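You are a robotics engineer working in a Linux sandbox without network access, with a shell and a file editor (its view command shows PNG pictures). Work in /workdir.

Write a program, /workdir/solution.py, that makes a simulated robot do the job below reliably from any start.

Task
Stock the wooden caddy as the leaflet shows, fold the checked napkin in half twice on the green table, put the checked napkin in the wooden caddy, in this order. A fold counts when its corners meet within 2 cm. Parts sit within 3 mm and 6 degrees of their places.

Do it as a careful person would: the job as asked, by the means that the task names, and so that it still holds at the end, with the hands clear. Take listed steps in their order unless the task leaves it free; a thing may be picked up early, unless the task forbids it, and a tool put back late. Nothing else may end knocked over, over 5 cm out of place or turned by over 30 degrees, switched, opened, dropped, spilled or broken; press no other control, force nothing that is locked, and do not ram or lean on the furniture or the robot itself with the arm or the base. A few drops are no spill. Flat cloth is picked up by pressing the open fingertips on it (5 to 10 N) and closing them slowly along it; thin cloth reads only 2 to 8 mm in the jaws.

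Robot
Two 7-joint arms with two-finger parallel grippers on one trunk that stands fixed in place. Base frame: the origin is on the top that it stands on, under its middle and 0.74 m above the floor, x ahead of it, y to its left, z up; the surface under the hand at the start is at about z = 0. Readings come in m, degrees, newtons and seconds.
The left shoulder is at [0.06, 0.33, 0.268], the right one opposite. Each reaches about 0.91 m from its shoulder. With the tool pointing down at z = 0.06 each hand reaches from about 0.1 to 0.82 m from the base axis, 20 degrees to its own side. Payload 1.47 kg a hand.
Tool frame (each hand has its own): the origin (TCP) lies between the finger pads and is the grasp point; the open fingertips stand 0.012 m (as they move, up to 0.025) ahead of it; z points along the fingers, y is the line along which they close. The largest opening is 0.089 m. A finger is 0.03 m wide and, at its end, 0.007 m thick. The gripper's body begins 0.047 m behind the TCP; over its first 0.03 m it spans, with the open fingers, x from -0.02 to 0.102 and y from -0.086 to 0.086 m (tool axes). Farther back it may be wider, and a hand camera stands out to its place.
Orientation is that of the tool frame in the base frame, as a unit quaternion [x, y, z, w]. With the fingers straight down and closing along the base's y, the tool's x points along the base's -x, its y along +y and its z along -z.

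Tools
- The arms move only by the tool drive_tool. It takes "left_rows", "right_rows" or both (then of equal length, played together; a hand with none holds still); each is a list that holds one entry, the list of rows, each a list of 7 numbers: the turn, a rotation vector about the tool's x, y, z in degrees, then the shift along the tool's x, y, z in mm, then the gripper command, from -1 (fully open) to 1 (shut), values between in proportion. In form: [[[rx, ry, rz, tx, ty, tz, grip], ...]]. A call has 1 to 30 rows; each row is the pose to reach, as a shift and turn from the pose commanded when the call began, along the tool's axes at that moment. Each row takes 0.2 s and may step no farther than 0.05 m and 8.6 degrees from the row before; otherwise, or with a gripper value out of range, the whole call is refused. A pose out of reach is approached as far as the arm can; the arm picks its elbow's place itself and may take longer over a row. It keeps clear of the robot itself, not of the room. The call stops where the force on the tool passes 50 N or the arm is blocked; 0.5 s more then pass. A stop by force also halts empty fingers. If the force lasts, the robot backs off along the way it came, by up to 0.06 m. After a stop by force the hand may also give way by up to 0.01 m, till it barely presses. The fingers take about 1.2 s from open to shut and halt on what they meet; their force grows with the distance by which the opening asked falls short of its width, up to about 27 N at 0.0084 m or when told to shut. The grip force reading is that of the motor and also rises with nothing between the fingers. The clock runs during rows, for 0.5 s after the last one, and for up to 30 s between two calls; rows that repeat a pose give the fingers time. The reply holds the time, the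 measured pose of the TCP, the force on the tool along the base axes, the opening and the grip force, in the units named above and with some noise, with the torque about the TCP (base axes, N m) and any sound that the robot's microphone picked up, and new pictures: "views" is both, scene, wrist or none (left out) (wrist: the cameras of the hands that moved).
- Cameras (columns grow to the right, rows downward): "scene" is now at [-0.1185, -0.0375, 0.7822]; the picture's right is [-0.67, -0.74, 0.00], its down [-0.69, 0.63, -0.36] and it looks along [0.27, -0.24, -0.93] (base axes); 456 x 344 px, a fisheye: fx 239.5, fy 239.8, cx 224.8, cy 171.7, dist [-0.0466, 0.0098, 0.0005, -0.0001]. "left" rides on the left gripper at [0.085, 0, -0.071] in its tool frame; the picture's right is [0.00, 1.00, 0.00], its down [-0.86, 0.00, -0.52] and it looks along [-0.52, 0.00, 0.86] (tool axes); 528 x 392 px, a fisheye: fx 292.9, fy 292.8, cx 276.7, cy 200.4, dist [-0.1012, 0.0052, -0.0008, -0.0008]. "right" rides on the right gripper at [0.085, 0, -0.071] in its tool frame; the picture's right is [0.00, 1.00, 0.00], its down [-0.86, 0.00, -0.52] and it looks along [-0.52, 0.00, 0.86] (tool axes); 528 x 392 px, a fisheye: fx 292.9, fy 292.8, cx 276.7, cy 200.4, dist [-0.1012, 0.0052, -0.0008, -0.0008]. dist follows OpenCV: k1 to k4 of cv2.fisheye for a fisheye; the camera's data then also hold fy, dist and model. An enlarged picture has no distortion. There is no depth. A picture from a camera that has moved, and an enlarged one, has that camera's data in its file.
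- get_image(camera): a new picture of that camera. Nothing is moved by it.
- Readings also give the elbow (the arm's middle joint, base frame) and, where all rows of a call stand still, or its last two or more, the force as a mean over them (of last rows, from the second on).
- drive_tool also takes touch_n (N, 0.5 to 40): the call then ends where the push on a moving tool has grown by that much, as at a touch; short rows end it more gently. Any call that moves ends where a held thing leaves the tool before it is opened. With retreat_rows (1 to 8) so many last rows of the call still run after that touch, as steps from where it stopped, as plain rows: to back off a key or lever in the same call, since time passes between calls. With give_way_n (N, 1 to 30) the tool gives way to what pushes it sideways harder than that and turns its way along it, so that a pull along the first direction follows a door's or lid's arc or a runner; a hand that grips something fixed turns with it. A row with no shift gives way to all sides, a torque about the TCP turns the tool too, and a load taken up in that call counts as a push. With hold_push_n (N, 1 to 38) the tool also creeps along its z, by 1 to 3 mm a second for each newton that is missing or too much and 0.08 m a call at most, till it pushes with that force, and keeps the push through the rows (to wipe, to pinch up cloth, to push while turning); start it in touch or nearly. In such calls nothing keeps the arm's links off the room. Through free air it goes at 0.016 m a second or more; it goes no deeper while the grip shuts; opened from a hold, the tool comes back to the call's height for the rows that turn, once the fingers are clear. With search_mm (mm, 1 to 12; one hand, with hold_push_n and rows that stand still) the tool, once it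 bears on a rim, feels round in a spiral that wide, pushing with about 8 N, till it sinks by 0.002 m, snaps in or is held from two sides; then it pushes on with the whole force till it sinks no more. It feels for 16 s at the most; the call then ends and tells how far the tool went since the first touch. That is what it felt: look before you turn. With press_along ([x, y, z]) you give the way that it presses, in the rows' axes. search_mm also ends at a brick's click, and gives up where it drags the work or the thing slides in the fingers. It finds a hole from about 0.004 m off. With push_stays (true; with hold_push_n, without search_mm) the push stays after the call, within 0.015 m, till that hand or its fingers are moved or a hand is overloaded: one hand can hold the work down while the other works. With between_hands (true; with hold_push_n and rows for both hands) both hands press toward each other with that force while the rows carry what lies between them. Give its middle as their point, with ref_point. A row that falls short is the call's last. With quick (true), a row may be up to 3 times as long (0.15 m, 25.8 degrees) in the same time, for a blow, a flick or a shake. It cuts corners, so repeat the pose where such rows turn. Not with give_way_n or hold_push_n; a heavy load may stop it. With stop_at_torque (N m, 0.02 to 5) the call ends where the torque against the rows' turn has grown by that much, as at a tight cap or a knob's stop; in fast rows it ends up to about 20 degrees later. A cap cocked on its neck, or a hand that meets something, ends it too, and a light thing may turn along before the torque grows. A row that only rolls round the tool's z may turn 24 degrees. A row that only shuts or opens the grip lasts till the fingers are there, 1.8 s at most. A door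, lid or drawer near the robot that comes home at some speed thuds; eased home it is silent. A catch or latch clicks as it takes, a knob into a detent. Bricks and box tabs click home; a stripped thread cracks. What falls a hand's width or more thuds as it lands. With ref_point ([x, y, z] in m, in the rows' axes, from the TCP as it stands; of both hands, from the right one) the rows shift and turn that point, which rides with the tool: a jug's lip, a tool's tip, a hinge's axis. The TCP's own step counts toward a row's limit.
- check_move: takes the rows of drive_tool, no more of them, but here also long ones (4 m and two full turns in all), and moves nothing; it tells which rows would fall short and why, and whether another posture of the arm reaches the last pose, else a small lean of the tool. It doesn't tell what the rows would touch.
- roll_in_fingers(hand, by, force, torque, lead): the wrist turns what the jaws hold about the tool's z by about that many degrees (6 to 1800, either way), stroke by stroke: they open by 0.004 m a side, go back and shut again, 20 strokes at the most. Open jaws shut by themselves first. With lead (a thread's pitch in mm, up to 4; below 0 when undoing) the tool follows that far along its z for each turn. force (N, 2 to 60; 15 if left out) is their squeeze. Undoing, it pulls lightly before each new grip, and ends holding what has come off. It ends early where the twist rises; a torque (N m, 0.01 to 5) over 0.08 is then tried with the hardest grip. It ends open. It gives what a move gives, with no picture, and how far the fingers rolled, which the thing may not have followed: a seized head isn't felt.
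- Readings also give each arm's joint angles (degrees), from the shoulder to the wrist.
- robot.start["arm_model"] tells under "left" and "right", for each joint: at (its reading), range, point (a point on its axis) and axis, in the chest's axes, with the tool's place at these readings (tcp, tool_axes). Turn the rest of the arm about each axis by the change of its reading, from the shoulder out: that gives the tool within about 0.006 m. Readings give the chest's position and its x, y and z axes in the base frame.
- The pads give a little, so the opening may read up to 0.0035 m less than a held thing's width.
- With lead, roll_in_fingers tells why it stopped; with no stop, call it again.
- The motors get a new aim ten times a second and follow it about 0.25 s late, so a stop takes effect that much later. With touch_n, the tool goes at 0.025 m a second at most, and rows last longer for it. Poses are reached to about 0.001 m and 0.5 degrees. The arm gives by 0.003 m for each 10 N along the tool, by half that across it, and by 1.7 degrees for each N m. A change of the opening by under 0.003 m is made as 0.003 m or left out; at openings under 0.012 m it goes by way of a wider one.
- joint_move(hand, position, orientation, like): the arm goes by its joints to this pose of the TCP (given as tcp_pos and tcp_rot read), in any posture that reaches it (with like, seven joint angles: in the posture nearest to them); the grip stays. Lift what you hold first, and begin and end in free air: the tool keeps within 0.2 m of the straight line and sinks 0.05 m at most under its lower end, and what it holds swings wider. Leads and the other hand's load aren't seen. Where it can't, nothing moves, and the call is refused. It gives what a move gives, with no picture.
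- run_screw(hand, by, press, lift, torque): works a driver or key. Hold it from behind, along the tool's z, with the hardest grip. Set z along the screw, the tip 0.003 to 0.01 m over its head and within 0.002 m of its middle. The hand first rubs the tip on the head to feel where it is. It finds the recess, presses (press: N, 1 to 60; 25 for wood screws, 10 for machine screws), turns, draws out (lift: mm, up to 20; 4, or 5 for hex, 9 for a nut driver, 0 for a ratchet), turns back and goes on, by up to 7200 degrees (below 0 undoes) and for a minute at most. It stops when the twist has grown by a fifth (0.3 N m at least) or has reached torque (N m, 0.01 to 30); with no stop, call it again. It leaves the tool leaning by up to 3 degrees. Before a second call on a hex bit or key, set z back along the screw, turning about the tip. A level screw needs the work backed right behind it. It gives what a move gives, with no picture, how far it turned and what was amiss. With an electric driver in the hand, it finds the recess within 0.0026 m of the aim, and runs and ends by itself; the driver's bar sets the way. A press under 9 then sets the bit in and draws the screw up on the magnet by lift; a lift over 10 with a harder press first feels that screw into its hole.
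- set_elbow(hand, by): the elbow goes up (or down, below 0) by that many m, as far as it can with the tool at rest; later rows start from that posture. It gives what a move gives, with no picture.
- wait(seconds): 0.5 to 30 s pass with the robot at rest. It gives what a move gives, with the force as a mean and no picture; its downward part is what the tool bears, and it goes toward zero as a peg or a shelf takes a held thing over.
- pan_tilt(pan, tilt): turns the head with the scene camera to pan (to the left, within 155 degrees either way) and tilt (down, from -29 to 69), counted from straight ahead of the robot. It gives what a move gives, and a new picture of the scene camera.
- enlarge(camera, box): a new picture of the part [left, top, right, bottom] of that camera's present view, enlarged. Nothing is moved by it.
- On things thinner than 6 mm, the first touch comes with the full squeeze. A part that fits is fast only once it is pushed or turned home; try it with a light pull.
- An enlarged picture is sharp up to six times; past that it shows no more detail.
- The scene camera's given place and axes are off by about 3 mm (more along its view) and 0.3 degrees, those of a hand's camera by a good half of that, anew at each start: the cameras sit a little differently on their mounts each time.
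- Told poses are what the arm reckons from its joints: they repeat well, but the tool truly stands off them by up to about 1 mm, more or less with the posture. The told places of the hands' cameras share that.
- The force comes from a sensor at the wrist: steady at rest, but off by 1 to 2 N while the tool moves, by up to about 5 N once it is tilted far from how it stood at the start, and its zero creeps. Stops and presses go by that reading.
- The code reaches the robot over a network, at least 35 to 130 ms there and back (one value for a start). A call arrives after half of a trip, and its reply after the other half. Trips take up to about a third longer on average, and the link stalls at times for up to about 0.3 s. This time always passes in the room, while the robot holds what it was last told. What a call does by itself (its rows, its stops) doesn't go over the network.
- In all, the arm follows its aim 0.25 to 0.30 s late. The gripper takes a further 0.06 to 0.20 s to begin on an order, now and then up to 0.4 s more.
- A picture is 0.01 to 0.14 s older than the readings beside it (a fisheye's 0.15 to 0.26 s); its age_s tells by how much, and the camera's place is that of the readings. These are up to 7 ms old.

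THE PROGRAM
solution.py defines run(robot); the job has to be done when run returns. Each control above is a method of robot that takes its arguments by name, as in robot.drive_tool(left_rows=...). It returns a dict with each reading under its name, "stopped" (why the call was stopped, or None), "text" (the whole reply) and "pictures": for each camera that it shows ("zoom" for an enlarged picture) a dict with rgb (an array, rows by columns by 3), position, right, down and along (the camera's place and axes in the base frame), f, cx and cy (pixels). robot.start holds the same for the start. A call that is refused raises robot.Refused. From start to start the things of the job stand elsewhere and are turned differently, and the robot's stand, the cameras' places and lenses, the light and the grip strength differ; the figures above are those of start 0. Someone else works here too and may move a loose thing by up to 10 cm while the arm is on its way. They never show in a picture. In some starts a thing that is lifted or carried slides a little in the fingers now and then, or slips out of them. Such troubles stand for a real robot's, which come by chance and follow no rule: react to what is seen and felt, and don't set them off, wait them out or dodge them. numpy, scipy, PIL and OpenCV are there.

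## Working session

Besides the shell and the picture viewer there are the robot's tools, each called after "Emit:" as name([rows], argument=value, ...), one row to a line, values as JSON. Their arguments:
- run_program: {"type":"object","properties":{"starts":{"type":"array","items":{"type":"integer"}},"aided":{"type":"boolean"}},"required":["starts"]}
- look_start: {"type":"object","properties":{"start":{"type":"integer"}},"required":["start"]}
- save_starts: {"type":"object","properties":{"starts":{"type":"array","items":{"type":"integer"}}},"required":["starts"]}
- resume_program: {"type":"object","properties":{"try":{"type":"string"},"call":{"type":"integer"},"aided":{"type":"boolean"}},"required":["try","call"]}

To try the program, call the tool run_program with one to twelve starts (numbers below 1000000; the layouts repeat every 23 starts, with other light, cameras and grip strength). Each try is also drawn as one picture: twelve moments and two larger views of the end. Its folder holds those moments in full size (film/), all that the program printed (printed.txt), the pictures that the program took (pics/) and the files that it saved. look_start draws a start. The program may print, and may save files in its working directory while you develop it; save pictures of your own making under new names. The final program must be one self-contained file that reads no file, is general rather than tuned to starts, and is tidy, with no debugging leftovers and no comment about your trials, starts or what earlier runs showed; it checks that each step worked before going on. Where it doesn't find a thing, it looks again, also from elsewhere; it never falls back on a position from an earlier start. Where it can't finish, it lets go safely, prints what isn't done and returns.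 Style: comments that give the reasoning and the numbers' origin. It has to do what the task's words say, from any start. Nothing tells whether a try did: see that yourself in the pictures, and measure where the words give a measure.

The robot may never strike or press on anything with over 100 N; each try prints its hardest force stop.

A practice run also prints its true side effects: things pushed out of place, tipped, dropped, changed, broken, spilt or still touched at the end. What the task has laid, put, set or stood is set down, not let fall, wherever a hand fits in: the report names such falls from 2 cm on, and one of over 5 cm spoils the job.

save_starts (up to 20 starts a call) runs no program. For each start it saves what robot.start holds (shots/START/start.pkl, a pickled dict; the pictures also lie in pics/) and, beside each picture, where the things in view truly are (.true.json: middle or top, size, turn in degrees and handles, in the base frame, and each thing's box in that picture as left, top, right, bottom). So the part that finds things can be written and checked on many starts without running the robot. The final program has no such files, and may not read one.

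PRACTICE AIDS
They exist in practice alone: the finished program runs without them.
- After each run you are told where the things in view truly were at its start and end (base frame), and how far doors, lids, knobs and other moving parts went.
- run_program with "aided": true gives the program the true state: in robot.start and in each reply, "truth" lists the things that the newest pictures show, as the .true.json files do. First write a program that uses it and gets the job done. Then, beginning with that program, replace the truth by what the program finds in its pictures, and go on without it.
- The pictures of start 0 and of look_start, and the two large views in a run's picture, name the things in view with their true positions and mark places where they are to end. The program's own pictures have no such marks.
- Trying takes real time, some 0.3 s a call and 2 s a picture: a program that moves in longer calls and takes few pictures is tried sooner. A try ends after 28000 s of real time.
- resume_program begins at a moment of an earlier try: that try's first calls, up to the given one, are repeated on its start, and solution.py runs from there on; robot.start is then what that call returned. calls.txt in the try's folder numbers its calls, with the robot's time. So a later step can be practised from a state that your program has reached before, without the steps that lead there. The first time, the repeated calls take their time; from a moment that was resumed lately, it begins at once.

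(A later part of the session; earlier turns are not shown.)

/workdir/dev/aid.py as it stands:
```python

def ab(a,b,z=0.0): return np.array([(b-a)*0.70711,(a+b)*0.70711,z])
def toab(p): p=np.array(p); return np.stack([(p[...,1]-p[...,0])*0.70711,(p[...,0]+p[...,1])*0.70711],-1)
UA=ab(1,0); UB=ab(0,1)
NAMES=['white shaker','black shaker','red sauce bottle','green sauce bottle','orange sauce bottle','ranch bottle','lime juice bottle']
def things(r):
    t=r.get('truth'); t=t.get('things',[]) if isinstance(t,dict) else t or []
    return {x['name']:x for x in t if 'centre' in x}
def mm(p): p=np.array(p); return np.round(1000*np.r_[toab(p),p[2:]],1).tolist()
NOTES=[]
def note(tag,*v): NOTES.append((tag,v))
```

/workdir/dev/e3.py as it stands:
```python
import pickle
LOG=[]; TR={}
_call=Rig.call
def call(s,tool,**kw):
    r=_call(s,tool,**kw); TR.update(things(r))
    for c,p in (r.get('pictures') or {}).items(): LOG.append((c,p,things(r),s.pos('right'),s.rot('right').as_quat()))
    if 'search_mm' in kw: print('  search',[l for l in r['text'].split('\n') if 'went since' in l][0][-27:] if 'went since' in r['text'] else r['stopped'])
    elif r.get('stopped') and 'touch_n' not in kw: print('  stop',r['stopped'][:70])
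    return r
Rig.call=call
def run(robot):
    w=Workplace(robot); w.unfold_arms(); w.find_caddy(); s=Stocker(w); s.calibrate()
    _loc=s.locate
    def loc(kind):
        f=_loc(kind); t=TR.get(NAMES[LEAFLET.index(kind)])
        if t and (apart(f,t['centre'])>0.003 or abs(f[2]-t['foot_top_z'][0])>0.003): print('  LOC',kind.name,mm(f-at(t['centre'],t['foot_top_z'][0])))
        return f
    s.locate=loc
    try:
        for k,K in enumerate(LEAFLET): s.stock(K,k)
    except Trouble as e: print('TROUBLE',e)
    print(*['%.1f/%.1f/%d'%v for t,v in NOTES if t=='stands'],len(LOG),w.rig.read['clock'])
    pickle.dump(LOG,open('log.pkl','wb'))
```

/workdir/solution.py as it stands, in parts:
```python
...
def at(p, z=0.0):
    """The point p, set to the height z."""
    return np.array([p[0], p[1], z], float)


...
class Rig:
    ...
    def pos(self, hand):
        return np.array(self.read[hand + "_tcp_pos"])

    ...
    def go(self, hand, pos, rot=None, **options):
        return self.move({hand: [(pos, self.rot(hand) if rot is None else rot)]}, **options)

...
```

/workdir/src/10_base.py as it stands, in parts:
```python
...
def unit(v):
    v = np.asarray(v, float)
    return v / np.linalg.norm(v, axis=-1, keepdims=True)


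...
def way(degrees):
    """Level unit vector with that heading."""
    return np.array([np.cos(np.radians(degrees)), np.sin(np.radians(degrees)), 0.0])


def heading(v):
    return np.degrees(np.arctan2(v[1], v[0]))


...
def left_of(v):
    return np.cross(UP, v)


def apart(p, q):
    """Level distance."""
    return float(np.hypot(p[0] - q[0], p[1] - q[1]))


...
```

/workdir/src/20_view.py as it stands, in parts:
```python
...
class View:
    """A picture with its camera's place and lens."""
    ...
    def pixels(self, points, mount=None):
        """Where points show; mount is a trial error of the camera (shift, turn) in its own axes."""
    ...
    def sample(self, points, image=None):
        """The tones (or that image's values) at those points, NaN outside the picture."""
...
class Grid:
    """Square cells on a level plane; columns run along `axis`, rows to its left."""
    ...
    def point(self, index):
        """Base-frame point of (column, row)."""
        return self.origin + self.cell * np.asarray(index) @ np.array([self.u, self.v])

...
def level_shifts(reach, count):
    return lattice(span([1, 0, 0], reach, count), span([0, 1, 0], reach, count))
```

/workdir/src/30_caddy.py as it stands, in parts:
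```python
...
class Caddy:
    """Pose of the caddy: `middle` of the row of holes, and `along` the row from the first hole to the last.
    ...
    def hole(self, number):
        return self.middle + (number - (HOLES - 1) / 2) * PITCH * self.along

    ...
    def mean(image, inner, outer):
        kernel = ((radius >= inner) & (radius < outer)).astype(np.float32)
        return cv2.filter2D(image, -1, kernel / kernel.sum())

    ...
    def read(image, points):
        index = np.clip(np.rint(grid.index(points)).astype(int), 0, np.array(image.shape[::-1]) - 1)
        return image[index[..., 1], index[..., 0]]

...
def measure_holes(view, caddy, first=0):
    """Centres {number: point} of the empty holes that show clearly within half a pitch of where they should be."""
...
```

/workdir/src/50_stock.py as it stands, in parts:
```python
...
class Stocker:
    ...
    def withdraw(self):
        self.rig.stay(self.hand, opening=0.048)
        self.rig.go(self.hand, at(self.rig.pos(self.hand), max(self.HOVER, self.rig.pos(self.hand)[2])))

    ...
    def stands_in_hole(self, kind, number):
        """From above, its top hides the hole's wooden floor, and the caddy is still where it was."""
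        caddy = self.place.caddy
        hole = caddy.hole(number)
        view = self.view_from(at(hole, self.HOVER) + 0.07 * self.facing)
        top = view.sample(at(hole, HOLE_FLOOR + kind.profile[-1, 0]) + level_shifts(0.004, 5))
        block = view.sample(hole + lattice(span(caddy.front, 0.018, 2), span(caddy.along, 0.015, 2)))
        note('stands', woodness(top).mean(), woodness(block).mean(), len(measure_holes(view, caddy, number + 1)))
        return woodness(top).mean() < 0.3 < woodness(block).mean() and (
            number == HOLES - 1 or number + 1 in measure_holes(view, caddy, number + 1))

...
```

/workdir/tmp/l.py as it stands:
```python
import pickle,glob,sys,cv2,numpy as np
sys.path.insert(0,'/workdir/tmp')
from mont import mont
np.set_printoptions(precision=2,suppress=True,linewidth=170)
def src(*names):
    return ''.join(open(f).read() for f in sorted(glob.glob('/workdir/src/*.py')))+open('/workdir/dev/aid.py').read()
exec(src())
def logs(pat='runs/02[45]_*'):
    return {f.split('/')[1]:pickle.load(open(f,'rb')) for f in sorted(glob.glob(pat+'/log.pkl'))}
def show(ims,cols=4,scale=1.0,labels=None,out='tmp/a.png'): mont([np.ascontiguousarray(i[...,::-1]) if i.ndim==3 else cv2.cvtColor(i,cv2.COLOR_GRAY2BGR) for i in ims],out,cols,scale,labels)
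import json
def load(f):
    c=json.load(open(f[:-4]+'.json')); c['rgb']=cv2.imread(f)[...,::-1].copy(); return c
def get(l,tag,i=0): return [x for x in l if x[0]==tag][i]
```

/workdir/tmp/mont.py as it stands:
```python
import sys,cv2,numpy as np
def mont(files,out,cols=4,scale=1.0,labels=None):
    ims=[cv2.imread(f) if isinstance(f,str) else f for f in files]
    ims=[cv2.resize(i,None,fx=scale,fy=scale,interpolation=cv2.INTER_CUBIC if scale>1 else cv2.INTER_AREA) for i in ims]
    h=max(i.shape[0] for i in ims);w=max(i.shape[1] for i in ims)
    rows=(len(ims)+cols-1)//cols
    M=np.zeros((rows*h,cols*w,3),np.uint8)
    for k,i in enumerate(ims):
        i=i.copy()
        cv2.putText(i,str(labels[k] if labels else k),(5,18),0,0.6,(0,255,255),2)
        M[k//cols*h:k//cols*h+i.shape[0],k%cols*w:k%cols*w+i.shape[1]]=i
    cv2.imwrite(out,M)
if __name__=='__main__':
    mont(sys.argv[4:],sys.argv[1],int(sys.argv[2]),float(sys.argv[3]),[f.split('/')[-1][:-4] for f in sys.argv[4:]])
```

Emit:
run_program(starts=[31,36,43,44,45,46], aided=true)

```text
start 31: the program ran to its end; ended at 232 s after 166 calls; force stops 0; side effects: none; picture: runs/027_start31/film.png
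truly, at the start (base frame, m): white shaker middle [0.717, -0.297, 0.048], turned 135.0 degrees; black shaker middle [0.674, -0.419, 0.048], turned 135.0 degrees; red sauce bottle middle [0.552, -0.462, 0.055], turned 135.0 degrees; green sauce bottle middle [0.729, -0.364, 0.055], turned 135.0 degrees; orange sauce bottle middle [0.607, -0.407, 0.055], turned 135.0 degrees; ranch bottle middle [0.662, -0.352, 0.055], turned 135.0 degrees; lime juice bottle middle [0.619, -0.474, 0.055], turned 135.0 degrees; checked napkin middle [0.194, 0.027, 0.014], its own corners [[0.247, 0.031, 0.001], [0.231, -0.055, 0.004], [0.12, -0.092, 0.001], [0.168, 0.155, 0.001]], 35% lying open; green table top [0.214, -0.26, 0.0], turned 135.0 degrees; wooden caddy top [0.508, -0.227, 0.006], turned 135.0 degrees; table caddy leaflet middle [0.309, -0.598, 0.133], turned 115.0 degrees; wooden caddy middle [0.486, -0.249, 0.015], turned 135.0 degrees
truly, at the end (base frame, m): white shaker middle [0.479, -0.425, 0.048], turned 140.0 degrees; black shaker middle [0.674, -0.419, 0.048], turned 135.0 degrees; red sauce bottle middle [0.552, -0.462, 0.055], turned 135.0 degrees; green sauce bottle middle [0.729, -0.364, 0.055], turned 135.0 degrees; orange sauce bottle middle [0.607, -0.407, 0.055], turned 135.0 degrees; ranch bottle middle [0.662, -0.352, 0.055], turned 135.0 degrees; lime juice bottle middle [0.619, -0.474, 0.055], turned 135.0 degrees; checked napkin middle [0.194, 0.027, 0.014], its own corners [[0.247, 0.031, 0.001], [0.231, -0.055, 0.004], [0.12, -0.092, 0.001], [0.168, 0.155, 0.001]], 35% lying open; green table top [0.214, -0.26, 0.0], turned 135.0 degrees; wooden caddy top [0.508, -0.227, 0.006], turned 135.0 degrees; wooden caddy middle [0.486, -0.249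, 0.015], turned 135.0 degrees; bottle board middle [0.654, -0.399, 0.004], turned 135.0 degrees; table caddy leaflet middle [0.309, -0.598, 0.133], turned 115.0 degrees; soup bowl middle [0.368, 0.679, 0.194], turned -135.0 degrees
TROUBLE I can't find the salt standing anywhere
0.0/1.0/0 0.0/1.0/0 57 231.4

start 36: the program ran to its end; ended at 194 s after 148 calls; force stops 0; side effects: none; picture: runs/027_start36/film.png
truly, at the start (base frame, m): white shaker middle [0.717, -0.297, 0.048], turned 135.0 degrees; black shaker middle [0.674, -0.419, 0.048], turned 135.0 degrees; red sauce bottle middle [0.552, -0.462, 0.055], turned 135.0 degrees; green sauce bottle middle [0.729, -0.364, 0.055], turned 135.0 degrees; orange sauce bottle middle [0.607, -0.407, 0.055], turned 135.0 degrees; ranch bottle middle [0.662, -0.352, 0.055], turned 135.0 degrees; lime juice bottle middle [0.619, -0.474, 0.055], turned 135.0 degrees; checked napkin middle [0.194, 0.027, 0.014], its own corners [[0.247, 0.031, 0.001], [0.231, -0.055, 0.004], [0.12, -0.092, 0.001], [0.168, 0.155, 0.001]], 35% lying open; green table top [0.214, -0.26, 0.0], turned 135.0 degrees; wooden caddy top [0.508, -0.227, 0.006], turned 135.0 degrees; table caddy leaflet middle [0.33, -0.631, 0.133], turned 139.0 degrees; wooden caddy middle [0.486, -0.249, 0.015], turned 135.0 degrees; bottle board middle [0.654, -0.399, 0.004], turned 135.0 degrees
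truly, at the end (base frame, m): white shaker middle [0.478, -0.425, 0.048], turned 132.0 degrees; black shaker middle [0.674, -0.419, 0.048], turned 135.0 degrees; red sauce bottle middle [0.552, -0.462, 0.055], turned 135.0 degrees; green sauce bottle middle [0.729, -0.364, 0.055], turned 135.0 degrees; orange sauce bottle middle [0.607, -0.407, 0.055], turned 135.0 degrees; ranch bottle middle [0.662, -0.352, 0.055], turned 135.0 degrees; lime juice bottle middle [0.619, -0.474, 0.055], turned 135.0 degrees; checked napkin middle [0.194, 0.027, 0.014], its own corners [[0.247, 0.031, 0.001], [0.231, -0.055, 0.004], [0.12, -0.092, 0.001], [0.168, 0.155, 0.001]], 35% lying open; green table top [0.214, -0.26, 0.0], turned 135.0 degrees; wooden caddy top [0.507, -0.227, 0.006], turned 135.0 degrees; bottle board middle [0.654, -0.399, 0.004], turned 135.0 degrees; table caddy leaflet middle [0.33, -0.631, 0.133], turned 139.0 degrees; wooden caddy middle [0.485, -0.249, 0.015], turned 135.0 degrees; soup bowl middle [0.368, 0.679, 0.194], turned -135.0 degrees
TROUBLE I can't get the salt into its hole
0.0/1.0/0 0.0/1.0/0 0.0/1.0/0 0.0/0.9/0 0.0/1.0/0 0.0/1.0/0 38 194.3

start 43: the program ran to its end; ended at 196 s after 148 calls; force stops 0; side effects: none; picture: runs/027_start43/film.png
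truly, at the start (base frame, m): white shaker middle [0.717, -0.297, 0.048], turned 135.0 degrees; black shaker middle [0.674, -0.419, 0.048], turned 135.0 degrees; red sauce bottle middle [0.552, -0.462, 0.055], turned 135.0 degrees; green sauce bottle middle [0.729, -0.364, 0.055], turned 135.0 degrees; orange sauce bottle middle [0.607, -0.407, 0.055], turned 135.0 degrees; ranch bottle middle [0.662, -0.352, 0.055], turned 135.0 degrees; lime juice bottle middle [0.619, -0.474, 0.055], turned 135.0 degrees; checked napkin middle [0.194, 0.027, 0.014], its own corners [[0.247, 0.031, 0.001], [0.231, -0.055, 0.004], [0.12, -0.092, 0.001], [0.168, 0.155, 0.001]], 35% lying open; green table top [0.214, -0.26, 0.0], turned 135.0 degrees; wooden caddy top [0.508, -0.227, 0.006], turned 135.0 degrees; table caddy leaflet middle [0.298, -0.626, 0.133], turned 128.0 degrees; wooden caddy middle [0.486, -0.249, 0.015], turned 135.0 degrees; bottle board middle [0.654, -0.399, 0.004], turned 135.0 degrees
truly, at the end (base frame, m): white shaker middle [0.477, -0.425, 0.048], turned 135.0 degrees; black shaker middle [0.674, -0.419, 0.048], turned 135.0 degrees; red sauce bottle middle [0.552, -0.462, 0.055], turned 135.0 degrees; green sauce bottle middle [0.729, -0.364, 0.055], turned 135.0 degrees; orange sauce bottle middle [0.607, -0.407, 0.055], turned 135.0 degrees; ranch bottle middle [0.662, -0.352, 0.055], turned 135.0 degrees; lime juice bottle middle [0.619, -0.474, 0.055], turned 135.0 degrees; checked napkin middle [0.194, 0.027, 0.014], its own corners [[0.247, 0.031, 0.001], [0.231, -0.055, 0.004], [0.12, -0.092, 0.001], [0.168, 0.155, 0.001]], 35% lying open; green table top [0.214, -0.26, 0.0], turned 135.0 degrees; wooden caddy top [0.507, -0.227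, 0.006], turned 135.0 degrees; bottle board middle [0.654, -0.399, 0.004], turned 135.0 degrees; wooden caddy middle [0.485, -0.249, 0.015], turned 135.0 degrees; table caddy leaflet middle [0.298, -0.626, 0.133], turned 128.0 degrees; soup bowl middle [0.368, 0.679, 0.194], turned -135.0 degrees
TROUBLE I can't get the salt into its hole
0.0/1.0/0 0.0/0.9/0 0.0/0.9/0 0.0/0.9/0 0.0/1.0/0 0.0/0.9/0 38 196.3

start 44: the program ran to its end; ended at 90 s after 64 calls; force stops 0; side effects: none; picture: runs/027_start44/film.png
truly, at the start (base frame, m): white shaker middle [0.717, -0.297, 0.048], turned 135.0 degrees; black shaker middle [0.674, -0.419, 0.048], turned 135.0 degrees; red sauce bottle middle [0.552, -0.462, 0.055], turned 135.0 degrees; green sauce bottle middle [0.729, -0.364, 0.055], turned 135.0 degrees; orange sauce bottle middle [0.607, -0.407, 0.055], turned 135.0 degrees; ranch bottle middle [0.662, -0.352, 0.055], turned 135.0 degrees; lime juice bottle middle [0.619, -0.474, 0.055], turned 135.0 degrees; checked napkin middle [0.194, 0.027, 0.014], its own corners [[0.247, 0.031, 0.001], [0.231, -0.056, 0.004], [0.12, -0.092, 0.001], [0.168, 0.155, 0.001]], 35% lying open; green table top [0.214, -0.26, 0.0], turned 135.0 degrees; wooden caddy top [0.508, -0.227, 0.006], turned 135.0 degrees; table caddy leaflet middle [0.334, -0.637, 0.133], turned 153.0 degrees; wooden caddy middle [0.486, -0.249, 0.015], turned 135.0 degrees; bottle board middle [0.654, -0.4, 0.004], turned 135.0 degrees
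truly, at the end (base frame, m): white shaker middle [0.479, -0.425, 0.048], turned 140.0 degrees; black shaker middle [0.674, -0.419, 0.048], turned 135.0 degrees; red sauce bottle middle [0.552, -0.462, 0.055], turned 135.0 degrees; green sauce bottle middle [0.729, -0.364, 0.055], turned 135.0 degrees; orange sauce bottle middle [0.607, -0.407, 0.055], turned 135.0 degrees; ranch bottle middle [0.662, -0.352, 0.055], turned 135.0 degrees; lime juice bottle middle [0.619, -0.474, 0.055], turned 135.0 degrees; checked napkin middle [0.194, 0.027, 0.014], its own corners [[0.247, 0.031, 0.001], [0.231, -0.056, 0.004], [0.12, -0.092, 0.001], [0.168, 0.155, 0.001]], 35% lying open; green table top [0.214, -0.26, 0.0], turned 135.0 degrees; wooden caddy top [0.508, -0.227, 0.006], turned 135.0 degrees; bottle board middle [0.654, -0.4, 0.004], turned 135.0 degrees; wooden caddy middle [0.486, -0.249, 0.015], turned 135.0 degrees; table caddy leaflet middle [0.334, -0.637, 0.133], turned 153.0 degrees; soup bowl middle [0.368, 0.679, 0.194], turned -135.0 degrees
TROUBLE I can't find the salt standing anywhere
0.0/0.9/0 20 90.0

start 45: the program ran to its end; ended at 210 s after 148 calls; force stops 0; side effects: none; picture: runs/027_start45/film.png
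truly, at the start (base frame, m): white shaker middle [0.717, -0.297, 0.048], turned 135.0 degrees; black shaker middle [0.674, -0.419, 0.048], turned 135.0 degrees; red sauce bottle middle [0.552, -0.462, 0.055], turned 135.0 degrees; green sauce bottle middle [0.729, -0.364, 0.055], turned 135.0 degrees; orange sauce bottle middle [0.607, -0.407, 0.055], turned 135.0 degrees; ranch bottle middle [0.662, -0.352, 0.055], turned 135.0 degrees; lime juice bottle middle [0.619, -0.474, 0.055], turned 135.0 degrees; checked napkin middle [0.194, 0.027, 0.014], its own corners [[0.247, 0.031, 0.001], [0.231, -0.055, 0.004], [0.12, -0.092, 0.001], [0.168, 0.155, 0.001]], 35% lying open; green table top [0.214, -0.26, 0.0], turned 135.0 degrees; wooden caddy top [0.508, -0.227, 0.006], turned 135.0 degrees; table caddy leaflet middle [0.241, -0.581, 0.133], turned 146.0 degrees; wooden caddy middle [0.486, -0.249, 0.015], turned 135.0 degrees
truly, at the end (base frame, m): white shaker middle [0.478, -0.426, 0.048], turned 117.0 degrees; black shaker middle [0.674, -0.419, 0.048], turned 135.0 degrees; red sauce bottle middle [0.552, -0.462, 0.055], turned 135.0 degrees; green sauce bottle middle [0.729, -0.364, 0.055], turned 135.0 degrees; orange sauce bottle middle [0.607, -0.407, 0.055], turned 135.0 degrees; ranch bottle middle [0.662, -0.352, 0.055], turned 135.0 degrees; lime juice bottle middle [0.619, -0.474, 0.055], turned 135.0 degrees; checked napkin middle [0.194, 0.027, 0.014], its own corners [[0.247, 0.031, 0.001], [0.231, -0.055, 0.004], [0.12, -0.092, 0.001], [0.168, 0.155, 0.001]], 35% lying open; green table top [0.214, -0.26, 0.0], turned 135.0 degrees; wooden caddy top [0.508, -0.227, 0.006], turned 135.0 degrees; bottle board middle [0.654, -0.399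, 0.004], turned 135.0 degrees; wooden caddy middle [0.486, -0.249, 0.015], turned 135.0 degrees; table caddy leaflet middle [0.241, -0.581, 0.133], turned 146.0 degrees; soup bowl middle [0.368, 0.679, 0.194], turned -135.0 degrees
TROUBLE I can't get the salt into its hole
0.0/1.0/0 0.0/1.0/0 0.0/1.0/0 0.0/1.0/0 0.0/1.0/0 0.0/1.0/0 38 210.3

start 46: the program ran to its end; ended at 282 s after 210 calls; force stops 0; side effects: none; picture: runs/027_start46/film.png
truly, at the start (base frame, m): white shaker middle [0.717, -0.297, 0.048], turned 135.0 degrees; black shaker middle [0.674, -0.419, 0.048], turned 135.0 degrees; red sauce bottle middle [0.552, -0.462, 0.055], turned 135.0 degrees; green sauce bottle middle [0.729, -0.364, 0.055], turned 135.0 degrees; orange sauce bottle middle [0.607, -0.407, 0.055], turned 135.0 degrees; ranch bottle middle [0.662, -0.352, 0.055], turned 135.0 degrees; lime juice bottle middle [0.619, -0.474, 0.055], turned 135.0 degrees; checked napkin middle [0.194, 0.027, 0.014], its own corners [[0.247, 0.031, 0.001], [0.231, -0.055, 0.004], [0.12, -0.092, 0.001], [0.168, 0.155, 0.001]], 35% lying open; green table top [0.214, -0.26, 0.0], turned 135.0 degrees; wooden caddy top [0.508, -0.227, 0.006], turned 135.0 degrees; table caddy leaflet middle [0.249, -0.608, 0.133], turned 127.0 degrees; wooden caddy middle [0.486, -0.249, 0.015], turned 135.0 degrees
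truly, at the end (base frame, m): white shaker middle [0.477, -0.425, 0.048], turned 134.0 degrees; black shaker middle [0.674, -0.419, 0.048], turned 135.0 degrees; red sauce bottle middle [0.552, -0.462, 0.055], turned 135.0 degrees; green sauce bottle middle [0.729, -0.364, 0.055], turned 135.0 degrees; orange sauce bottle middle [0.607, -0.407, 0.055], turned 135.0 degrees; ranch bottle middle [0.662, -0.352, 0.055], turned 135.0 degrees; lime juice bottle middle [0.619, -0.474, 0.055], turned 135.0 degrees; checked napkin middle [0.194, 0.027, 0.014], its own corners [[0.247, 0.031, 0.001], [0.231, -0.055, 0.004], [0.12, -0.092, 0.001], [0.168, 0.155, 0.001]], 35% lying open; green table top [0.214, -0.26, 0.0], turned 135.0 degrees; wooden caddy top [0.507, -0.227, 0.006], turned 135.0 degrees; bottle board middle [0.654, -0.399, 0.004], turned 135.0 degrees; wooden caddy middle [0.485, -0.249, 0.015], turned 135.0 degrees; table caddy leaflet middle [0.249, -0.608, 0.133], turned 127.0 degrees; soup bowl middle [0.368, 0.679, 0.194], turned -135.0 degrees
TROUBLE I can't get the salt into its hole
0.0/1.0/0 0.0/0.9/0 0.0/0.9/0 0.0/1.0/0 0.0/0.9/0 0.0/1.0/0 62 282.4
```

```bash
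cd /workdir && cat > tmp/t3.py <<'E'
exec(open('tmp/l.py').read())
L=logs('runs/027_*')
cad=Caddy(ab(-0.5196,0.038),UA); ims=[]
for n,l in L.items():
    i=[i for i,x in enumerate(l) if x[0]=='right' and abs(x[3][2]-0.205)<0.004][0]+1
    v=View(l[i][1]); print(n,mm(l[i][3]),[ (k,v.pixels(cad.hole(k)).round(), unit(v.eye-cad.hole(k))[2].round(2)) for k in range(3)],measure_holes(v,cad,1).keys()); ims.append(l[i][1]['rgb'])
show(ims[:3],3,1)
E
python3 tmp/t3.py
```

```text
027_start31 [-710.9, 37.5, 158.9] [(0, array([279.,  64.]), np.float64(1.0)), (1, array([278.,  11.]), np.float64(0.99)), (2, array([278., -34.]), np.float64(0.95))] dict_keys([])
027_start36 [-709.3, 37.0, 160.0] [(0, array([276.,  67.]), np.float64(1.0)), (1, array([276.,  14.]), np.float64(0.99)), (2, array([275., -32.]), np.float64(0.95))] dict_keys([])
027_start43 [-710.5, 38.0, 159.8] [(0, array([278.,  64.]), np.float64(1.0)), (1, array([278.,  12.]), np.float64(0.99)), (2, array([278., -34.]), np.float64(0.95))] dict_keys([])
027_start44 [-708.5, 38.1, 158.4] [(0, array([276.,  70.]), np.float64(1.0)), (1, array([275.,  17.]), np.float64(0.99)), (2, array([275., -30.]), np.float64(0.95))] dict_keys([])
027_start45 [-709.4, 37.8, 160.4] [(0, array([277.,  68.]), np.float64(1.0)), (1, array([276.,  15.]), np.float64(0.99)), (2, array([276., -31.]), np.float64(0.95))] dict_keys([])
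027_start46 [-711.8, 38.5, 159.7] [(0, array([276.,  62.]), np.float64(1.0)), (1, array([275.,  10.]), np.float64(0.99)), (2, array([275., -36.]), np.float64(0.95))] dict_keys([])
```

```bash
cd /workdir && sed -i 's/view = self.view_from(at(hole, self.HOVER) + 0.07 \* self.facing)/view = self.view_from(at(hole, self.CARRY) + 0.05 * self.facing)/' src/50_stock.py && python3 - <<'E'
p='/workdir/src/50_stock.py'; s=open(p).read()
s=s.replace("self.rig.go(self.hand, at(self.rig.pos(self.hand), max(self.HOVER, self.rig.pos(self.hand)[2])))","self.rig.go(self.hand, at(self.rig.pos(self.hand), max(self.HOVER, self.rig.pos(self.hand)[2])))")
open(p,'w').write(s)
E
cat src/*.py dev/aid.py dev/e3.py > solution.py
```

```text
(no output)
```

Emit:
run_program(starts=[31,44], aided=true)

```text
start 31: the program ran to its end; ended at 222 s after 151 calls; force stops 0; side effects: none; picture: runs/028_start31/film.png
truly, at the start (base frame, m): white shaker middle [0.717, -0.297, 0.048], turned 135.0 degrees; black shaker middle [0.674, -0.419, 0.048], turned 135.0 degrees; red sauce bottle middle [0.552, -0.462, 0.055], turned 135.0 degrees; green sauce bottle middle [0.729, -0.364, 0.055], turned 135.0 degrees; orange sauce bottle middle [0.607, -0.407, 0.055], turned 135.0 degrees; ranch bottle middle [0.662, -0.352, 0.055], turned 135.0 degrees; lime juice bottle middle [0.619, -0.474, 0.055], turned 135.0 degrees; checked napkin middle [0.194, 0.027, 0.014], its own corners [[0.247, 0.031, 0.001], [0.231, -0.055, 0.004], [0.12, -0.092, 0.001], [0.168, 0.155, 0.001]], 35% lying open; green table top [0.214, -0.26, 0.0], turned 135.0 degrees; wooden caddy top [0.508, -0.227, 0.006], turned 135.0 degrees; table caddy leaflet middle [0.309, -0.598, 0.133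], turned 115.0 degrees; wooden caddy middle [0.486, -0.249, 0.015], turned 135.0 degrees
truly, at the end (base frame, m): white shaker middle [0.48, -0.426, 0.048], turned 136.0 degrees; black shaker middle [0.451, -0.397, 0.048], turned 135.0 degrees; red sauce bottle middle [0.423, -0.368, 0.055], turned 129.0 degrees; green sauce bottle middle [0.395, -0.34, 0.055], turned 135.0 degrees; orange sauce bottle middle [0.366, -0.313, 0.055], turned 142.0 degrees; ranch bottle middle [0.337, -0.285, 0.055], turned 135.0 degrees; lime juice bottle middle [0.31, -0.257, 0.055], turned 131.0 degrees; checked napkin middle [0.194, 0.027, 0.014], its own corners [[0.247, 0.031, 0.001], [0.231, -0.055, 0.004], [0.12, -0.092, 0.001], [0.168, 0.155, 0.001]], 35% lying open; green table top [0.214, -0.26, 0.0], turned 135.0 degrees; wooden caddy top [0.508, -0.227, 0.006], turned 135.0 degrees; wooden caddy middle [0.486, -0.249, 0.015], turned 135.0 degrees; table caddy leaflet middle [0.309, -0.598, 0.133], turned 115.0 degrees; bottle board middle [0.654, -0.399, 0.004], turned 135.0 degrees; soup bowl middle [0.368, 0.679, 0.194], turned -135.0 degrees
  search  [-0.0012, 0.0003, -0.0206]
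  search  [-0.0012, -0.001, -0.0203]
0.0/1.0/1 0.0/1.0/1 0.0/0.9/1 0.0/0.9/1 0.0/1.0/1 0.0/0.9/1 0.0/0.9/0 36 222.2

start 44: the program ran to its end; ended at 198 s after 141 calls; force stops 0; side effects: none; picture: runs/028_start44/film.png
truly, at the start (base frame, m): white shaker middle [0.717, -0.297, 0.048], turned 135.0 degrees; black shaker middle [0.674, -0.419, 0.048], turned 135.0 degrees; red sauce bottle middle [0.552, -0.462, 0.055], turned 135.0 degrees; green sauce bottle middle [0.729, -0.364, 0.055], turned 135.0 degrees; orange sauce bottle middle [0.607, -0.407, 0.055], turned 135.0 degrees; ranch bottle middle [0.662, -0.352, 0.055], turned 135.0 degrees; lime juice bottle middle [0.619, -0.474, 0.055], turned 135.0 degrees; checked napkin middle [0.194, 0.027, 0.014], its own corners [[0.247, 0.031, 0.001], [0.231, -0.056, 0.004], [0.12, -0.092, 0.001], [0.168, 0.155, 0.001]], 35% lying open; green table top [0.214, -0.26, 0.0], turned 135.0 degrees; wooden caddy top [0.508, -0.227, 0.006], turned 135.0 degrees; table caddy leaflet middle [0.334, -0.637, 0.133], turned 153.0 degrees; wooden caddy middle [0.486, -0.249, 0.015], turned 135.0 degrees; bottle board middle [0.654, -0.4, 0.004], turned 135.0 degrees
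truly, at the end (base frame, m): white shaker middle [0.479, -0.425, 0.048], turned 141.0 degrees; black shaker middle [0.45, -0.397, 0.048], turned 135.0 degrees; red sauce bottle middle [0.423, -0.369, 0.055], turned 135.0 degrees; green sauce bottle middle [0.395, -0.341, 0.055], turned 135.0 degrees; orange sauce bottle middle [0.366, -0.312, 0.055], turned 135.0 degrees; ranch bottle middle [0.337, -0.284, 0.055], turned 140.0 degrees; lime juice bottle middle [0.31, -0.256, 0.055], turned 135.0 degrees; checked napkin middle [0.194, 0.027, 0.014], its own corners [[0.247, 0.031, 0.001], [0.231, -0.056, 0.004], [0.12, -0.092, 0.001], [0.168, 0.155, 0.001]], 35% lying open; green table top [0.214, -0.26, 0.0], turned 135.0 degrees; wooden caddy top [0.508, -0.227, 0.006], turned 135.0 degrees; wooden caddy middle [0.486, -0.249, 0.015], turned 135.0 degrees; table caddy leaflet middle [0.334, -0.637, 0.133], turned 153.0 degrees; bottle board middle [0.654, -0.399, 0.004], turned 135.0 degrees; soup bowl middle [0.368, 0.679, 0.194], turned -135.0 degrees
0.0/1.0/1 0.0/0.9/1 0.0/0.9/1 0.0/0.9/1 0.0/0.9/1 0.0/1.0/1 0.0/0.9/0 33 197.7
```

```bash
cd /workdir && ls runs/022_start1/pics/*.png runs/005_start0/pics/02*.png | sed 's/.*pics.//' | tr '\n' ' '; cat runs/022_start1/printed.txt; cat tmp/u.py | head -30
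```

```text
021_scene.png 022_zoom.png 024_left.png 025_zoom.png 000_left.png 000_right.png 000_scene.png 005_scene.png 006_scene.png 012_scene.png 032_scene.png 033_zoom.png 038_scene.png 045_scene.png 046_zoom.png 053_zoom.png 061_zoom.png 068_scene.png 069_zoom.png 079_scene.png 080_zoom.png 086_zoom.png 093_zoom.png 101_scene.png 102_zoom.png pinch left z-1.0 cop1 F8.6 w 0.0024 0.0024 8.7 
pinch right z-1.0 cop-7 F8.1 w 0.0024 0.0024 3.6 
stretched 0.3143 2.2
laid ab [[-19, 349], [-346, 344], [-348, 89], [-14, 92]] z [10, 1, 101, 100] open 0.78 top 0.115 {}
fold1 [[-19, 349, 10], [-347, 344, 1], [-348, 339, 12], [-18, 343, 14]] 0.014 {'21': 12, '30': 7}
pressed ab [[-18, 349], [-346, 345], [-349, 342], [-17, 345]] z [5, 1, 10, 9] open 0.5 top 0.01 {'21': 9, '30': 6}
pinch left z-1.6 cop13 F8.2 w 0.004 0.004 28.0 
pinch right z-1.5 cop-7 F6.5 w 0.0044 0.0044 9.8 
fold2 ab [[-334, 350], [-346, 341], [-348, 339], [-339, 348]] z [11, 1, 2, 12] open 0.27 top 0.019 {'10': 18, '20': 19, '21': 2, '30': 5, '31': 14, '32': 15}
SHORT right [-0.0014 -0.0013 -0.0056] []
SHORT right [-0.0019 -0.0012 -0.0049] []
pressed ab [[-336, 351], [-346, 342], [-348, 341], [-341, 349]] z [7, 1, 2, 9] open 0.27 top 0.015 {'10': 15, '20': 16, '21': 2, '30': 5, '31': 12, '32': 13}
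pinch right z0.4 cop23 F6.6 w 0.0077 0.0077 26.4 
pinch left z0.5 cop0 F6.3 w 0.0035 0.0035 28.0 
tray ab [[-581, 296], [-583, 304], [-591, 296], [-588, 295]] z [14, 7, 8, 16] open 0.26 top 0.026 {'10': 11, '20': 11, '21': 12, '30': 6, '31': 13, '32': 8}
exec(open('dev/lib0.py').read())
import json,glob,sys,os
sys.path.insert(0,'tmp')
from mont import mont
np.set_printoptions(precision=4,suppress=True,linewidth=150)
def load(f):
    c=json.load(open(f[:-4]+'.json')); c={k:(np.array(v) if isinstance(v,list) else v) for k,v in c.items()}
    c['rgb']=cv2.imread(f)[...,::-1].copy(); return c
def ortho_ab(c,a0,a1,b0,b1,z=0.001,res=0.001):
    A,B=np.meshgrid(np.arange(a1,a0,-res),np.arange(b1,b0,-res))
    P=np.stack([(B-A)*0.70711,(A+B)*0.70711,np.full_like(A,z)],-1)
    uv=project(c,P).astype(np.float32)
    return cv2.remap(c['rgb'],uv[...,0],uv[...,1],cv2.INTER_CUBIC)
def toab(p): p=np.array(p); return np.stack([(p[...,1]-p[...,0])*0.70711,(p[...,0]+p[...,1])*0.70711],-1)
```

```bash
cd /workdir && python3 tmp/mont.py tmp/a.png 3 0.85 runs/005_start0/pics/022_zoom.png runs/005_start0/pics/024_left.png runs/022_start1/pics/{033,046,069,102}_zoom.png && python3 -c "
import cv2;print(cv2.imread('/workdir/tmp/a.png').shape)"
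```

```text
(776, 1347, 3)
```

View /workdir/tmp/a.png

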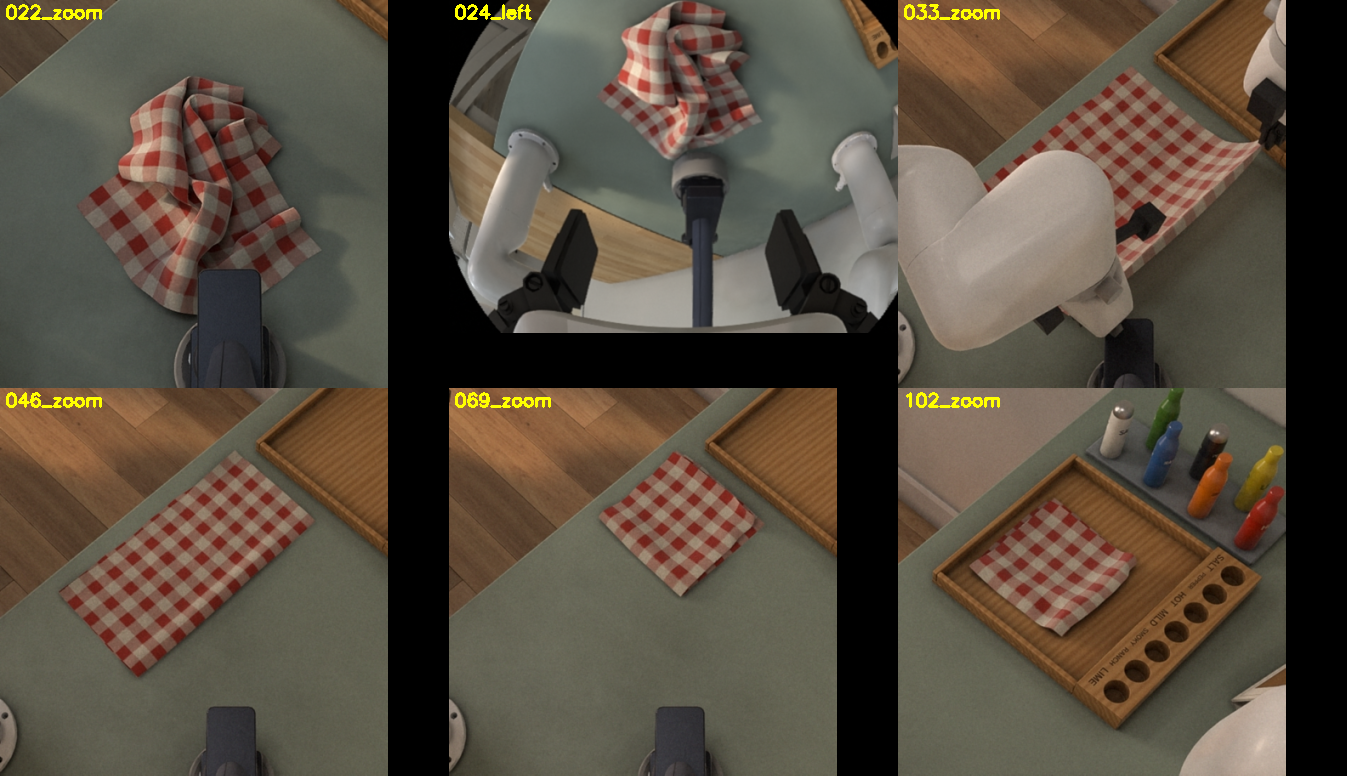

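```bash
cd /workdir && cat > tmp/t4.py <<'E'
exec(open('tmp/l.py').read())
L=logs('runs/02[4-8]_*'); seen=set()
c3=np.array([0.168,0.155,0.001]); u=way(229); v=way(319)
for n,l in L.items():
    if n[-2:] in seen: continue
    seen.add(n[-2:])
    x=[x for x in l if x[0]=='scene'][0]; V=View(x[1])
    g=Grid([0.19,0.04,0.005],0.16,0.002); T=V.sample(g.points)
    red=T[...,0]>0.6
    m=cv2.erode(cv2.morphologyEx(red.astype(np.uint8),cv2.MORPH_CLOSE,np.ones((17,17))),np.ones((3,3)))>0
    t=T[m]; o=np.argsort(t[:,0]); k=len(o)
    tab=V.sample(ab(-0.2,0.3)+level_shifts(0.05,20)); fl=V.sample(ab(-0.1,0.5)+level_shifts(0.05,20)); wd=V.sample(ab(-0.5,0.2)+level_shifts(0.05,20))
    print(n[-2:],'white',np.median(t[o[:k//6]],0),'pink',np.median(t[o[k*2//5:k*3//5]],0),'red',np.median(t[o[-k//8:]],0),'tab',np.median(tab,0),'floor',np.median(fl,0),'wood',np.median(wd,0))
E
python3 tmp/t4.py
```

```text
29 white [0.23 0.01 0.18] pink [ 0.41 -0.    0.03] red [ 0.8  -0.05 -0.12] tab [0.   0.01 0.19] floor [ 0.28 -0.15  0.09] wood [ 0.38 -0.37  0.29]
30 white [0.23 0.   0.1 ] pink [ 0.41 -0.   -0.06] red [ 0.82 -0.04 -0.23] tab [0.   0.01 0.14] floor [ 0.27 -0.14  0.04] wood [ 0.38 -0.36  0.21]
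31 white [0.23 0.01 0.19] pink [ 0.41 -0.    0.01] red [ 0.8  -0.06 -0.12] tab [0.   0.01 0.18] floor [ 0.28 -0.15  0.09] wood [ 0.38 -0.37  0.28]
32 white [0.23 0.01 0.2 ] pink [ 0.4  -0.    0.04] red [ 0.84 -0.06 -0.08] tab [-0.    0.01  0.11] floor [ 0.32 -0.18  0.03] wood [ 0.38 -0.37  0.25]
33 white [0.23 0.01 0.15] pink [ 0.4  -0.   -0.02] red [ 0.77 -0.06 -0.15] tab [-0.    0.01  0.14] floor [ 0.32 -0.19  0.01] wood [ 0.38 -0.36  0.22]
34 white [ 0.25 -0.01  0.24] pink [ 0.43 -0.02  0.09] red [ 0.85 -0.08  0.01] tab [ 0.03 -0.02  0.29] floor [ 0.28 -0.15  0.17] wood [ 0.42 -0.4   0.43]
35 white [0.23 0.   0.16] pink [ 0.4 -0.  -0. ] red [ 0.81 -0.05 -0.18] tab [-0.    0.01  0.14] floor [ 0.27 -0.15  0.04] wood [ 0.37 -0.36  0.29]
36 white [0.23 0.   0.17] pink [ 0.4  -0.01  0.02] red [ 0.79 -0.07 -0.11] tab [0.   0.   0.14] floor [ 0.28 -0.16 -0.01] wood [ 0.38 -0.37  0.26]
37 white [0.23 0.01 0.2 ] pink [ 0.4  -0.    0.01] red [ 0.8  -0.05 -0.13] tab [0.01 0.02 0.1 ] floor [ 0.3  -0.17 -0.07] wood [ 0.38 -0.36  0.22]
38 white [0.24 0.   0.12] pink [ 0.4  -0.   -0.09] red [ 0.77 -0.04 -0.21] tab [0.   0.01 0.18] floor [ 0.28 -0.16 -0.05] wood [ 0.39 -0.36  0.2 ]
39 white [0.23 0.   0.13] pink [ 0.41 -0.   -0.05] red [ 0.83 -0.05 -0.21] tab [0.   0.01 0.1 ] floor [ 0.35 -0.21  0.21] wood [ 0.38 -0.37  0.21]
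40 white [0.23 0.   0.23] pink [ 0.4  -0.01  0.04] red [ 0.83 -0.06 -0.1 ] tab [0.   0.01 0.16] floor [ 0.28 -0.15  0.11] wood [ 0.38 -0.37  0.29]
41 white [0.24 0.   0.13] pink [ 0.42 -0.01  0.05] red [ 0.79 -0.07 -0.07] tab [0.   0.01 0.17] floor [ 0.28 -0.17  0.06] wood [ 0.38 -0.37  0.32]
42 white [0.24 0.01 0.11] pink [ 0.41 -0.    0.03] red [ 0.78 -0.08 -0.1 ] tab [0.   0.   0.18] floor [ 0.29 -0.17  0.16] wood [ 0.38 -0.38  0.29]
43 white [0.24 0.01 0.24] pink [ 0.41 -0.01  0.09] red [ 0.82 -0.09 -0.04] tab [0.   0.   0.16] floor [ 0.29 -0.17  0.07] wood [ 0.38 -0.39  0.3 ]
44 white [0.23 0.01 0.27] pink [0.4 0.  0.1] red [ 0.79 -0.05 -0.04] tab [0.   0.01 0.17] floor [ 0.28 -0.16  0.06] wood [ 0.38 -0.36  0.29]
45 white [0.23 0.01 0.19] pink [0.39 0.   0.06] red [ 0.78 -0.05 -0.08] tab [0.   0.01 0.15] floor [ 0.28 -0.16  0.09] wood [ 0.38 -0.36  0.26]
46 white [0.24 0.01 0.17] pink [ 0.4  -0.    0.04] red [ 0.83 -0.04 -0.14] tab [0.   0.01 0.13] floor [ 0.32 -0.17 -0.04] wood [ 0.38 -0.37  0.2 ]
```

```bash
cd /workdir && cat > src/60_cloth.py <<'E'


# ---------------------------------------------------------------------------
# The napkin in pictures
# ---------------------------------------------------------------------------
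NAPKIN, CHECK = 0.33, 0.0165           # its side and that of one check, measured on it
STRIPES = [(0, 0), (0, 1), (1, 0), (1, 1)]


def shades(view):
    """The picture as 0 for the ground and 1, 2, 3 for white, pink and red checks.

    Redness tells them apart in any shade; wood is as red as pink but yellower."""
    redness, blueness = view.tone[..., 0], view.tone[..., 1]
    cloth = np.clip((blueness + 0.12 * redness + 0.09) / 0.04, 0, 1)
    return (np.interp(redness, [0.06, 0.21, 0.4, 0.72], [0, 1, 2, 3]) * cloth).astype(np.float32)


def largest_outline(grid, mask):
    """Outline of the mask's largest patch, as points; none if it is empty."""
    outlines = cv2.findContours(mask.astype(np.uint8), cv2.RETR_EXTERNAL, cv2.CHAIN_APPROX_NONE)[0]
    return grid.point(max(outlines, key=cv2.contourArea)[:, 0]) if outlines else np.zeros((0, 3))


def napkin_outline(view, grid):
    """The napkin's outline, or None. Even in a heap it is over 0.1 m across, and part of it is red."""
    shade = np.nan_to_num(view.sample(grid.points, shades(view)))
    near_red = cv2.dilate((shade > 2.5).astype(np.uint8), np.ones((int(4 * CHECK / grid.cell),) * 2))
    mask = cv2.medianBlur((shade > 0.5).astype(np.uint8), 5) & near_red
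    outline = largest_outline(grid, mask)
    return outline if len(outline) and cv2.contourArea(outline[:, :2].astype(np.float32)) > 0.01 else None


def table_edge(view, napkin):
    """A point on the table's edge beyond the napkin, and the way out there."""
    grid = Grid(at(napkin), 0.5, 0.004)
    tones = view.sample(grid.points)
    green = (np.abs(np.nan_to_num(tones[..., :2], nan=1)).max(-1) < 0.07).astype(np.uint8)
    outline = largest_outline(grid, cv2.medianBlur(green, 7))
    best, edge = 40, None                                   # at least 40 cells of straight edge
    for out in map(way, heading(napkin) + np.arange(-80, 80, 0.5)):
        far = outline @ out
        points = outline[far > far.max() - 0.008]
        # The picture's own border is no edge: there has to be floor in sight beyond it.
        points = points[view.sample(points + 0.04 * out)[:, 2] > -1.5]
        if len(points) > best:
            best, edge = len(points), points
    if edge is None:
        return None
    out = left_of(np.linalg.svd(edge - edge.mean(0), full_matrices=False)[2][0])
    return edge.mean(0), out * np.sign(out @ edge.mean(0))


class Corner:
    """A corner of the napkin: the cloth lies between the hems `first` and `second`, which is to its left.

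    stripes tells for each hem whether a red stripe runs along it. With an even number of
    checks a side, opposite hems differ in that."""

    def __init__(self, point, first, stripes, misfit):
        self.point, self.first, self.second = point, first, left_of(first)
        self.stripes, self.misfit = stripes, misfit

    def inside(self, by):
        return self.point + by * (self.first + self.second)


def search_corners(view, around, reach, turns, checks, cell, stripes=STRIPES, rim=0.009):
    """Lays the pattern of a flat corner, so many checks long and with a rim of ground, on the picture.

    Returns the places where it fits best, the best first."""
    shade = shades(view)
    margin = int(rim / cell)
    ticks = cell * np.arange(-margin, int(checks * CHECK / cell))
    x, y = np.meshgrid(ticks, ticks)
    patterns = [cv2.blur(np.where((x < 0) | (y < 0), 0, 1 + (y // CHECK + first) % 2 + (x // CHECK + second) % 2)
                         .astype(np.float32), (3, 3)) for first, second in stripes]
    found = []
    for first in map(way, turns):
        grid = Grid(around + ticks.mean() * (first + left_of(first)), reach + np.ptp(ticks) / 2 + cell, cell, first)
        image = np.nan_to_num(view.sample(grid.points, shade), nan=1.5)
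        for kind, pattern in zip(stripes, patterns):
            misfit = cv2.matchTemplate(image, pattern, cv2.TM_SQDIFF) / pattern.size
            lowest = (misfit == cv2.erode(misfit, np.ones((15, 15)))) & (misfit <= max(0.5, misfit.min()))
            found += [Corner(grid.point([column + margin - 0.5, row + margin - 0.5]), first, kind, misfit[row, column])
                      for row, column in np.argwhere(lowest)]
    corners = []
    for corner in sorted(found, key=lambda each: each.misfit):
        if all(apart(corner.point, other.point) > 0.03 for other in corners):
            corners.append(corner)
    return corners


def measure_corner(view, point, first, reach, checks=3, turn=24, **options):
    """The corner near that point and direction: first roughly, then finely."""
    rough = search_corners(view, point, reach, heading(first) + np.arange(-turn, turn + 1, 4), checks, 0.0015, **options)[0]
    options["stripes"] = [rough.stripes]
    return search_corners(view, rough.point, 0.003, heading(rough.first) + np.arange(-3, 4), checks, 0.0006, **options)[0]
E
cat > tmp/t5.py <<'E'
exec(open('tmp/l.py').read())
import time
L=logs('runs/02[4-8]_*'); seen=set()
for n,l in list(L.items())[:30]:
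    if n[-2:] in seen: continue
    seen.add(n[-2:])
    x=[x for x in l if x[0]=='scene'][0]; V=View(x[1])
    o=napkin_outline(V,Grid([0.35,0,0.005],(0.55,0.8),0.003)); e=table_edge(V,o.mean(0))
    print(n,mm(o.mean(0)),mm(e[0]),heading(e[1]).round(1))
for f in ['runs/005_start0/pics/022_zoom.png','runs/005_start0/pics/024_left.png']:
    V=View(load(f)); t=time.time()
    C=search_corners(V,np.array([0.19,0.03,0.002]),0.16,range(0,360,6),2,0.002)
    print(time.time()-t)
    for c in C[:7]: 
        d=measure_corner(V,c.point,c.first,0.006,2,8); e=measure_corner(V,c.point,c.first,0.004,4,4)
        print(c.point.round(3)*1000,heading(c.first).round(),c.stripes,round(c.misfit,2),'|',d.point.round(4)*1000,heading(d.first).round(),round(d.misfit,2),round(e.misfit,2))
E
python3 tmp/t5.py
```

```text
024_start29 [-107.7, 156.8, 5.0] [-250.1, 383.2, 0.0] 45.6
024_start30 [-103.9, 154.1, 5.0] [-246.4, 381.0, 0.0] 45.3
025_start31 [-112.5, 158.9, 5.0] [-256.2, 385.9, 0.0] 45.6
025_start32 [-111.5, 159.8, 5.0] [-248.6, 386.1, 0.0] 45.2
025_start33 [-111.2, 146.1, 5.0] [-252.8, 370.7, 0.0] 44.7
025_start34 [-107.3, 151.3, 5.0] [-249.9, 375.8, 0.0] 45.1
025_start35 [-110.4, 150.5, 5.0] [-254.4, 376.8, 0.0] 45.2
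025_start36 [-99.5, 147.6, 5.0] [-241.0, 374.8, 0.0] 45.9
025_start37 [-101.3, 148.4, 5.0] [-244.4, 371.2, 0.0] 44.5
025_start38 [-99.1, 147.7, 5.0] [-238.5, 373.1, 0.0] 45.3
025_start39 [-105.3, 158.0, 5.0] [-242.8, 385.4, 0.0] 45.2
025_start40 [-99.7, 147.8, 5.0] [-246.3, 369.3, 0.0] 45.1
025_start41 [-104.6, 148.2, 5.0] [-244.5, 374.8, 0.0] 45.8
025_start42 [-110.4, 151.5, 5.0] [-254.7, 377.7, 0.0] 45.1
027_start43 [-108.9, 148.5, 5.0] [-253.0, 374.1, 0.0] 45.7
027_start44 [-102.2, 146.6, 5.0] [-247.3, 371.2, 0.0] 45.5
027_start45 [-103.1, 144.8, 5.0] [-246.1, 371.3, 0.0] 45.3
027_start46 [-109.4, 156.6, 5.0] [-256.2, 380.1, 0.0] 45.2
0.47114062309265137
[122. -91.   2.] 36.0 (0, 0) 0.12 | [121.6 -90.5   2. ] 36.0 0.16 0.44
[168. 156.   2.] -138.0 (0, 1) 0.13 | [168.2 154.7   2. ] -139.0 0.09 0.24
[ 82. -39.   2.] -54.0 (0, 1) 0.18 | [ 82.7 -40.1   2. ] -52.0 0.21 0.5
[141. 134.   2.] -132.0 (0, 1) 0.26 | [143.  133.9   2. ] -139.0 0.32 0.31
[181. -54.   2.] 30.0 (0, 1) 0.27 | [180.9 -53.9   2. ] 29.0 0.33 0.87
[102. -63.   2.] -54.0 (0, 1) 0.27 | [102.1 -64.5   2. ] -52.0 0.34 1.94
[104. 104.   2.] -54.0 (1, 0) 0.29 | [104.9 103.2   2. ] -52.0 0.34 0.31
0.468674898147583
[124. -86.   2.] 42.0 (0, 0) 0.09 | [122.1 -85.6   2. ] 37.0 0.13 0.43
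[168. 159.   2.] -138.0 (0, 1) 0.11 | [168.8 157.9   2. ] -139.0 0.12 0.21
[ 80. -36.   2.] -30.0 (0, 1) 0.19 | [ 81.1 -37.3   2. ] -30.0 0.29 0.97
[159. -75.   2.] 84.0 (0, 0) 0.19 | [160.3 -72.5   2. ] 89.0 0.24 0.93
[102. -64.   2.] -36.0 (0, 1) 0.21 | [101.8 -63.9   2. ] -37.0 0.3 1.33
[270. 106.   2.] 180.0 (0, 1) 0.23 | [269.2 107.3   2. ] -177.0 0.33 0.61
[142. 138.   2.] -132.0 (0, 1) 0.26 | [143.3 137.5   2. ] -138.0 0.33 0.52
```

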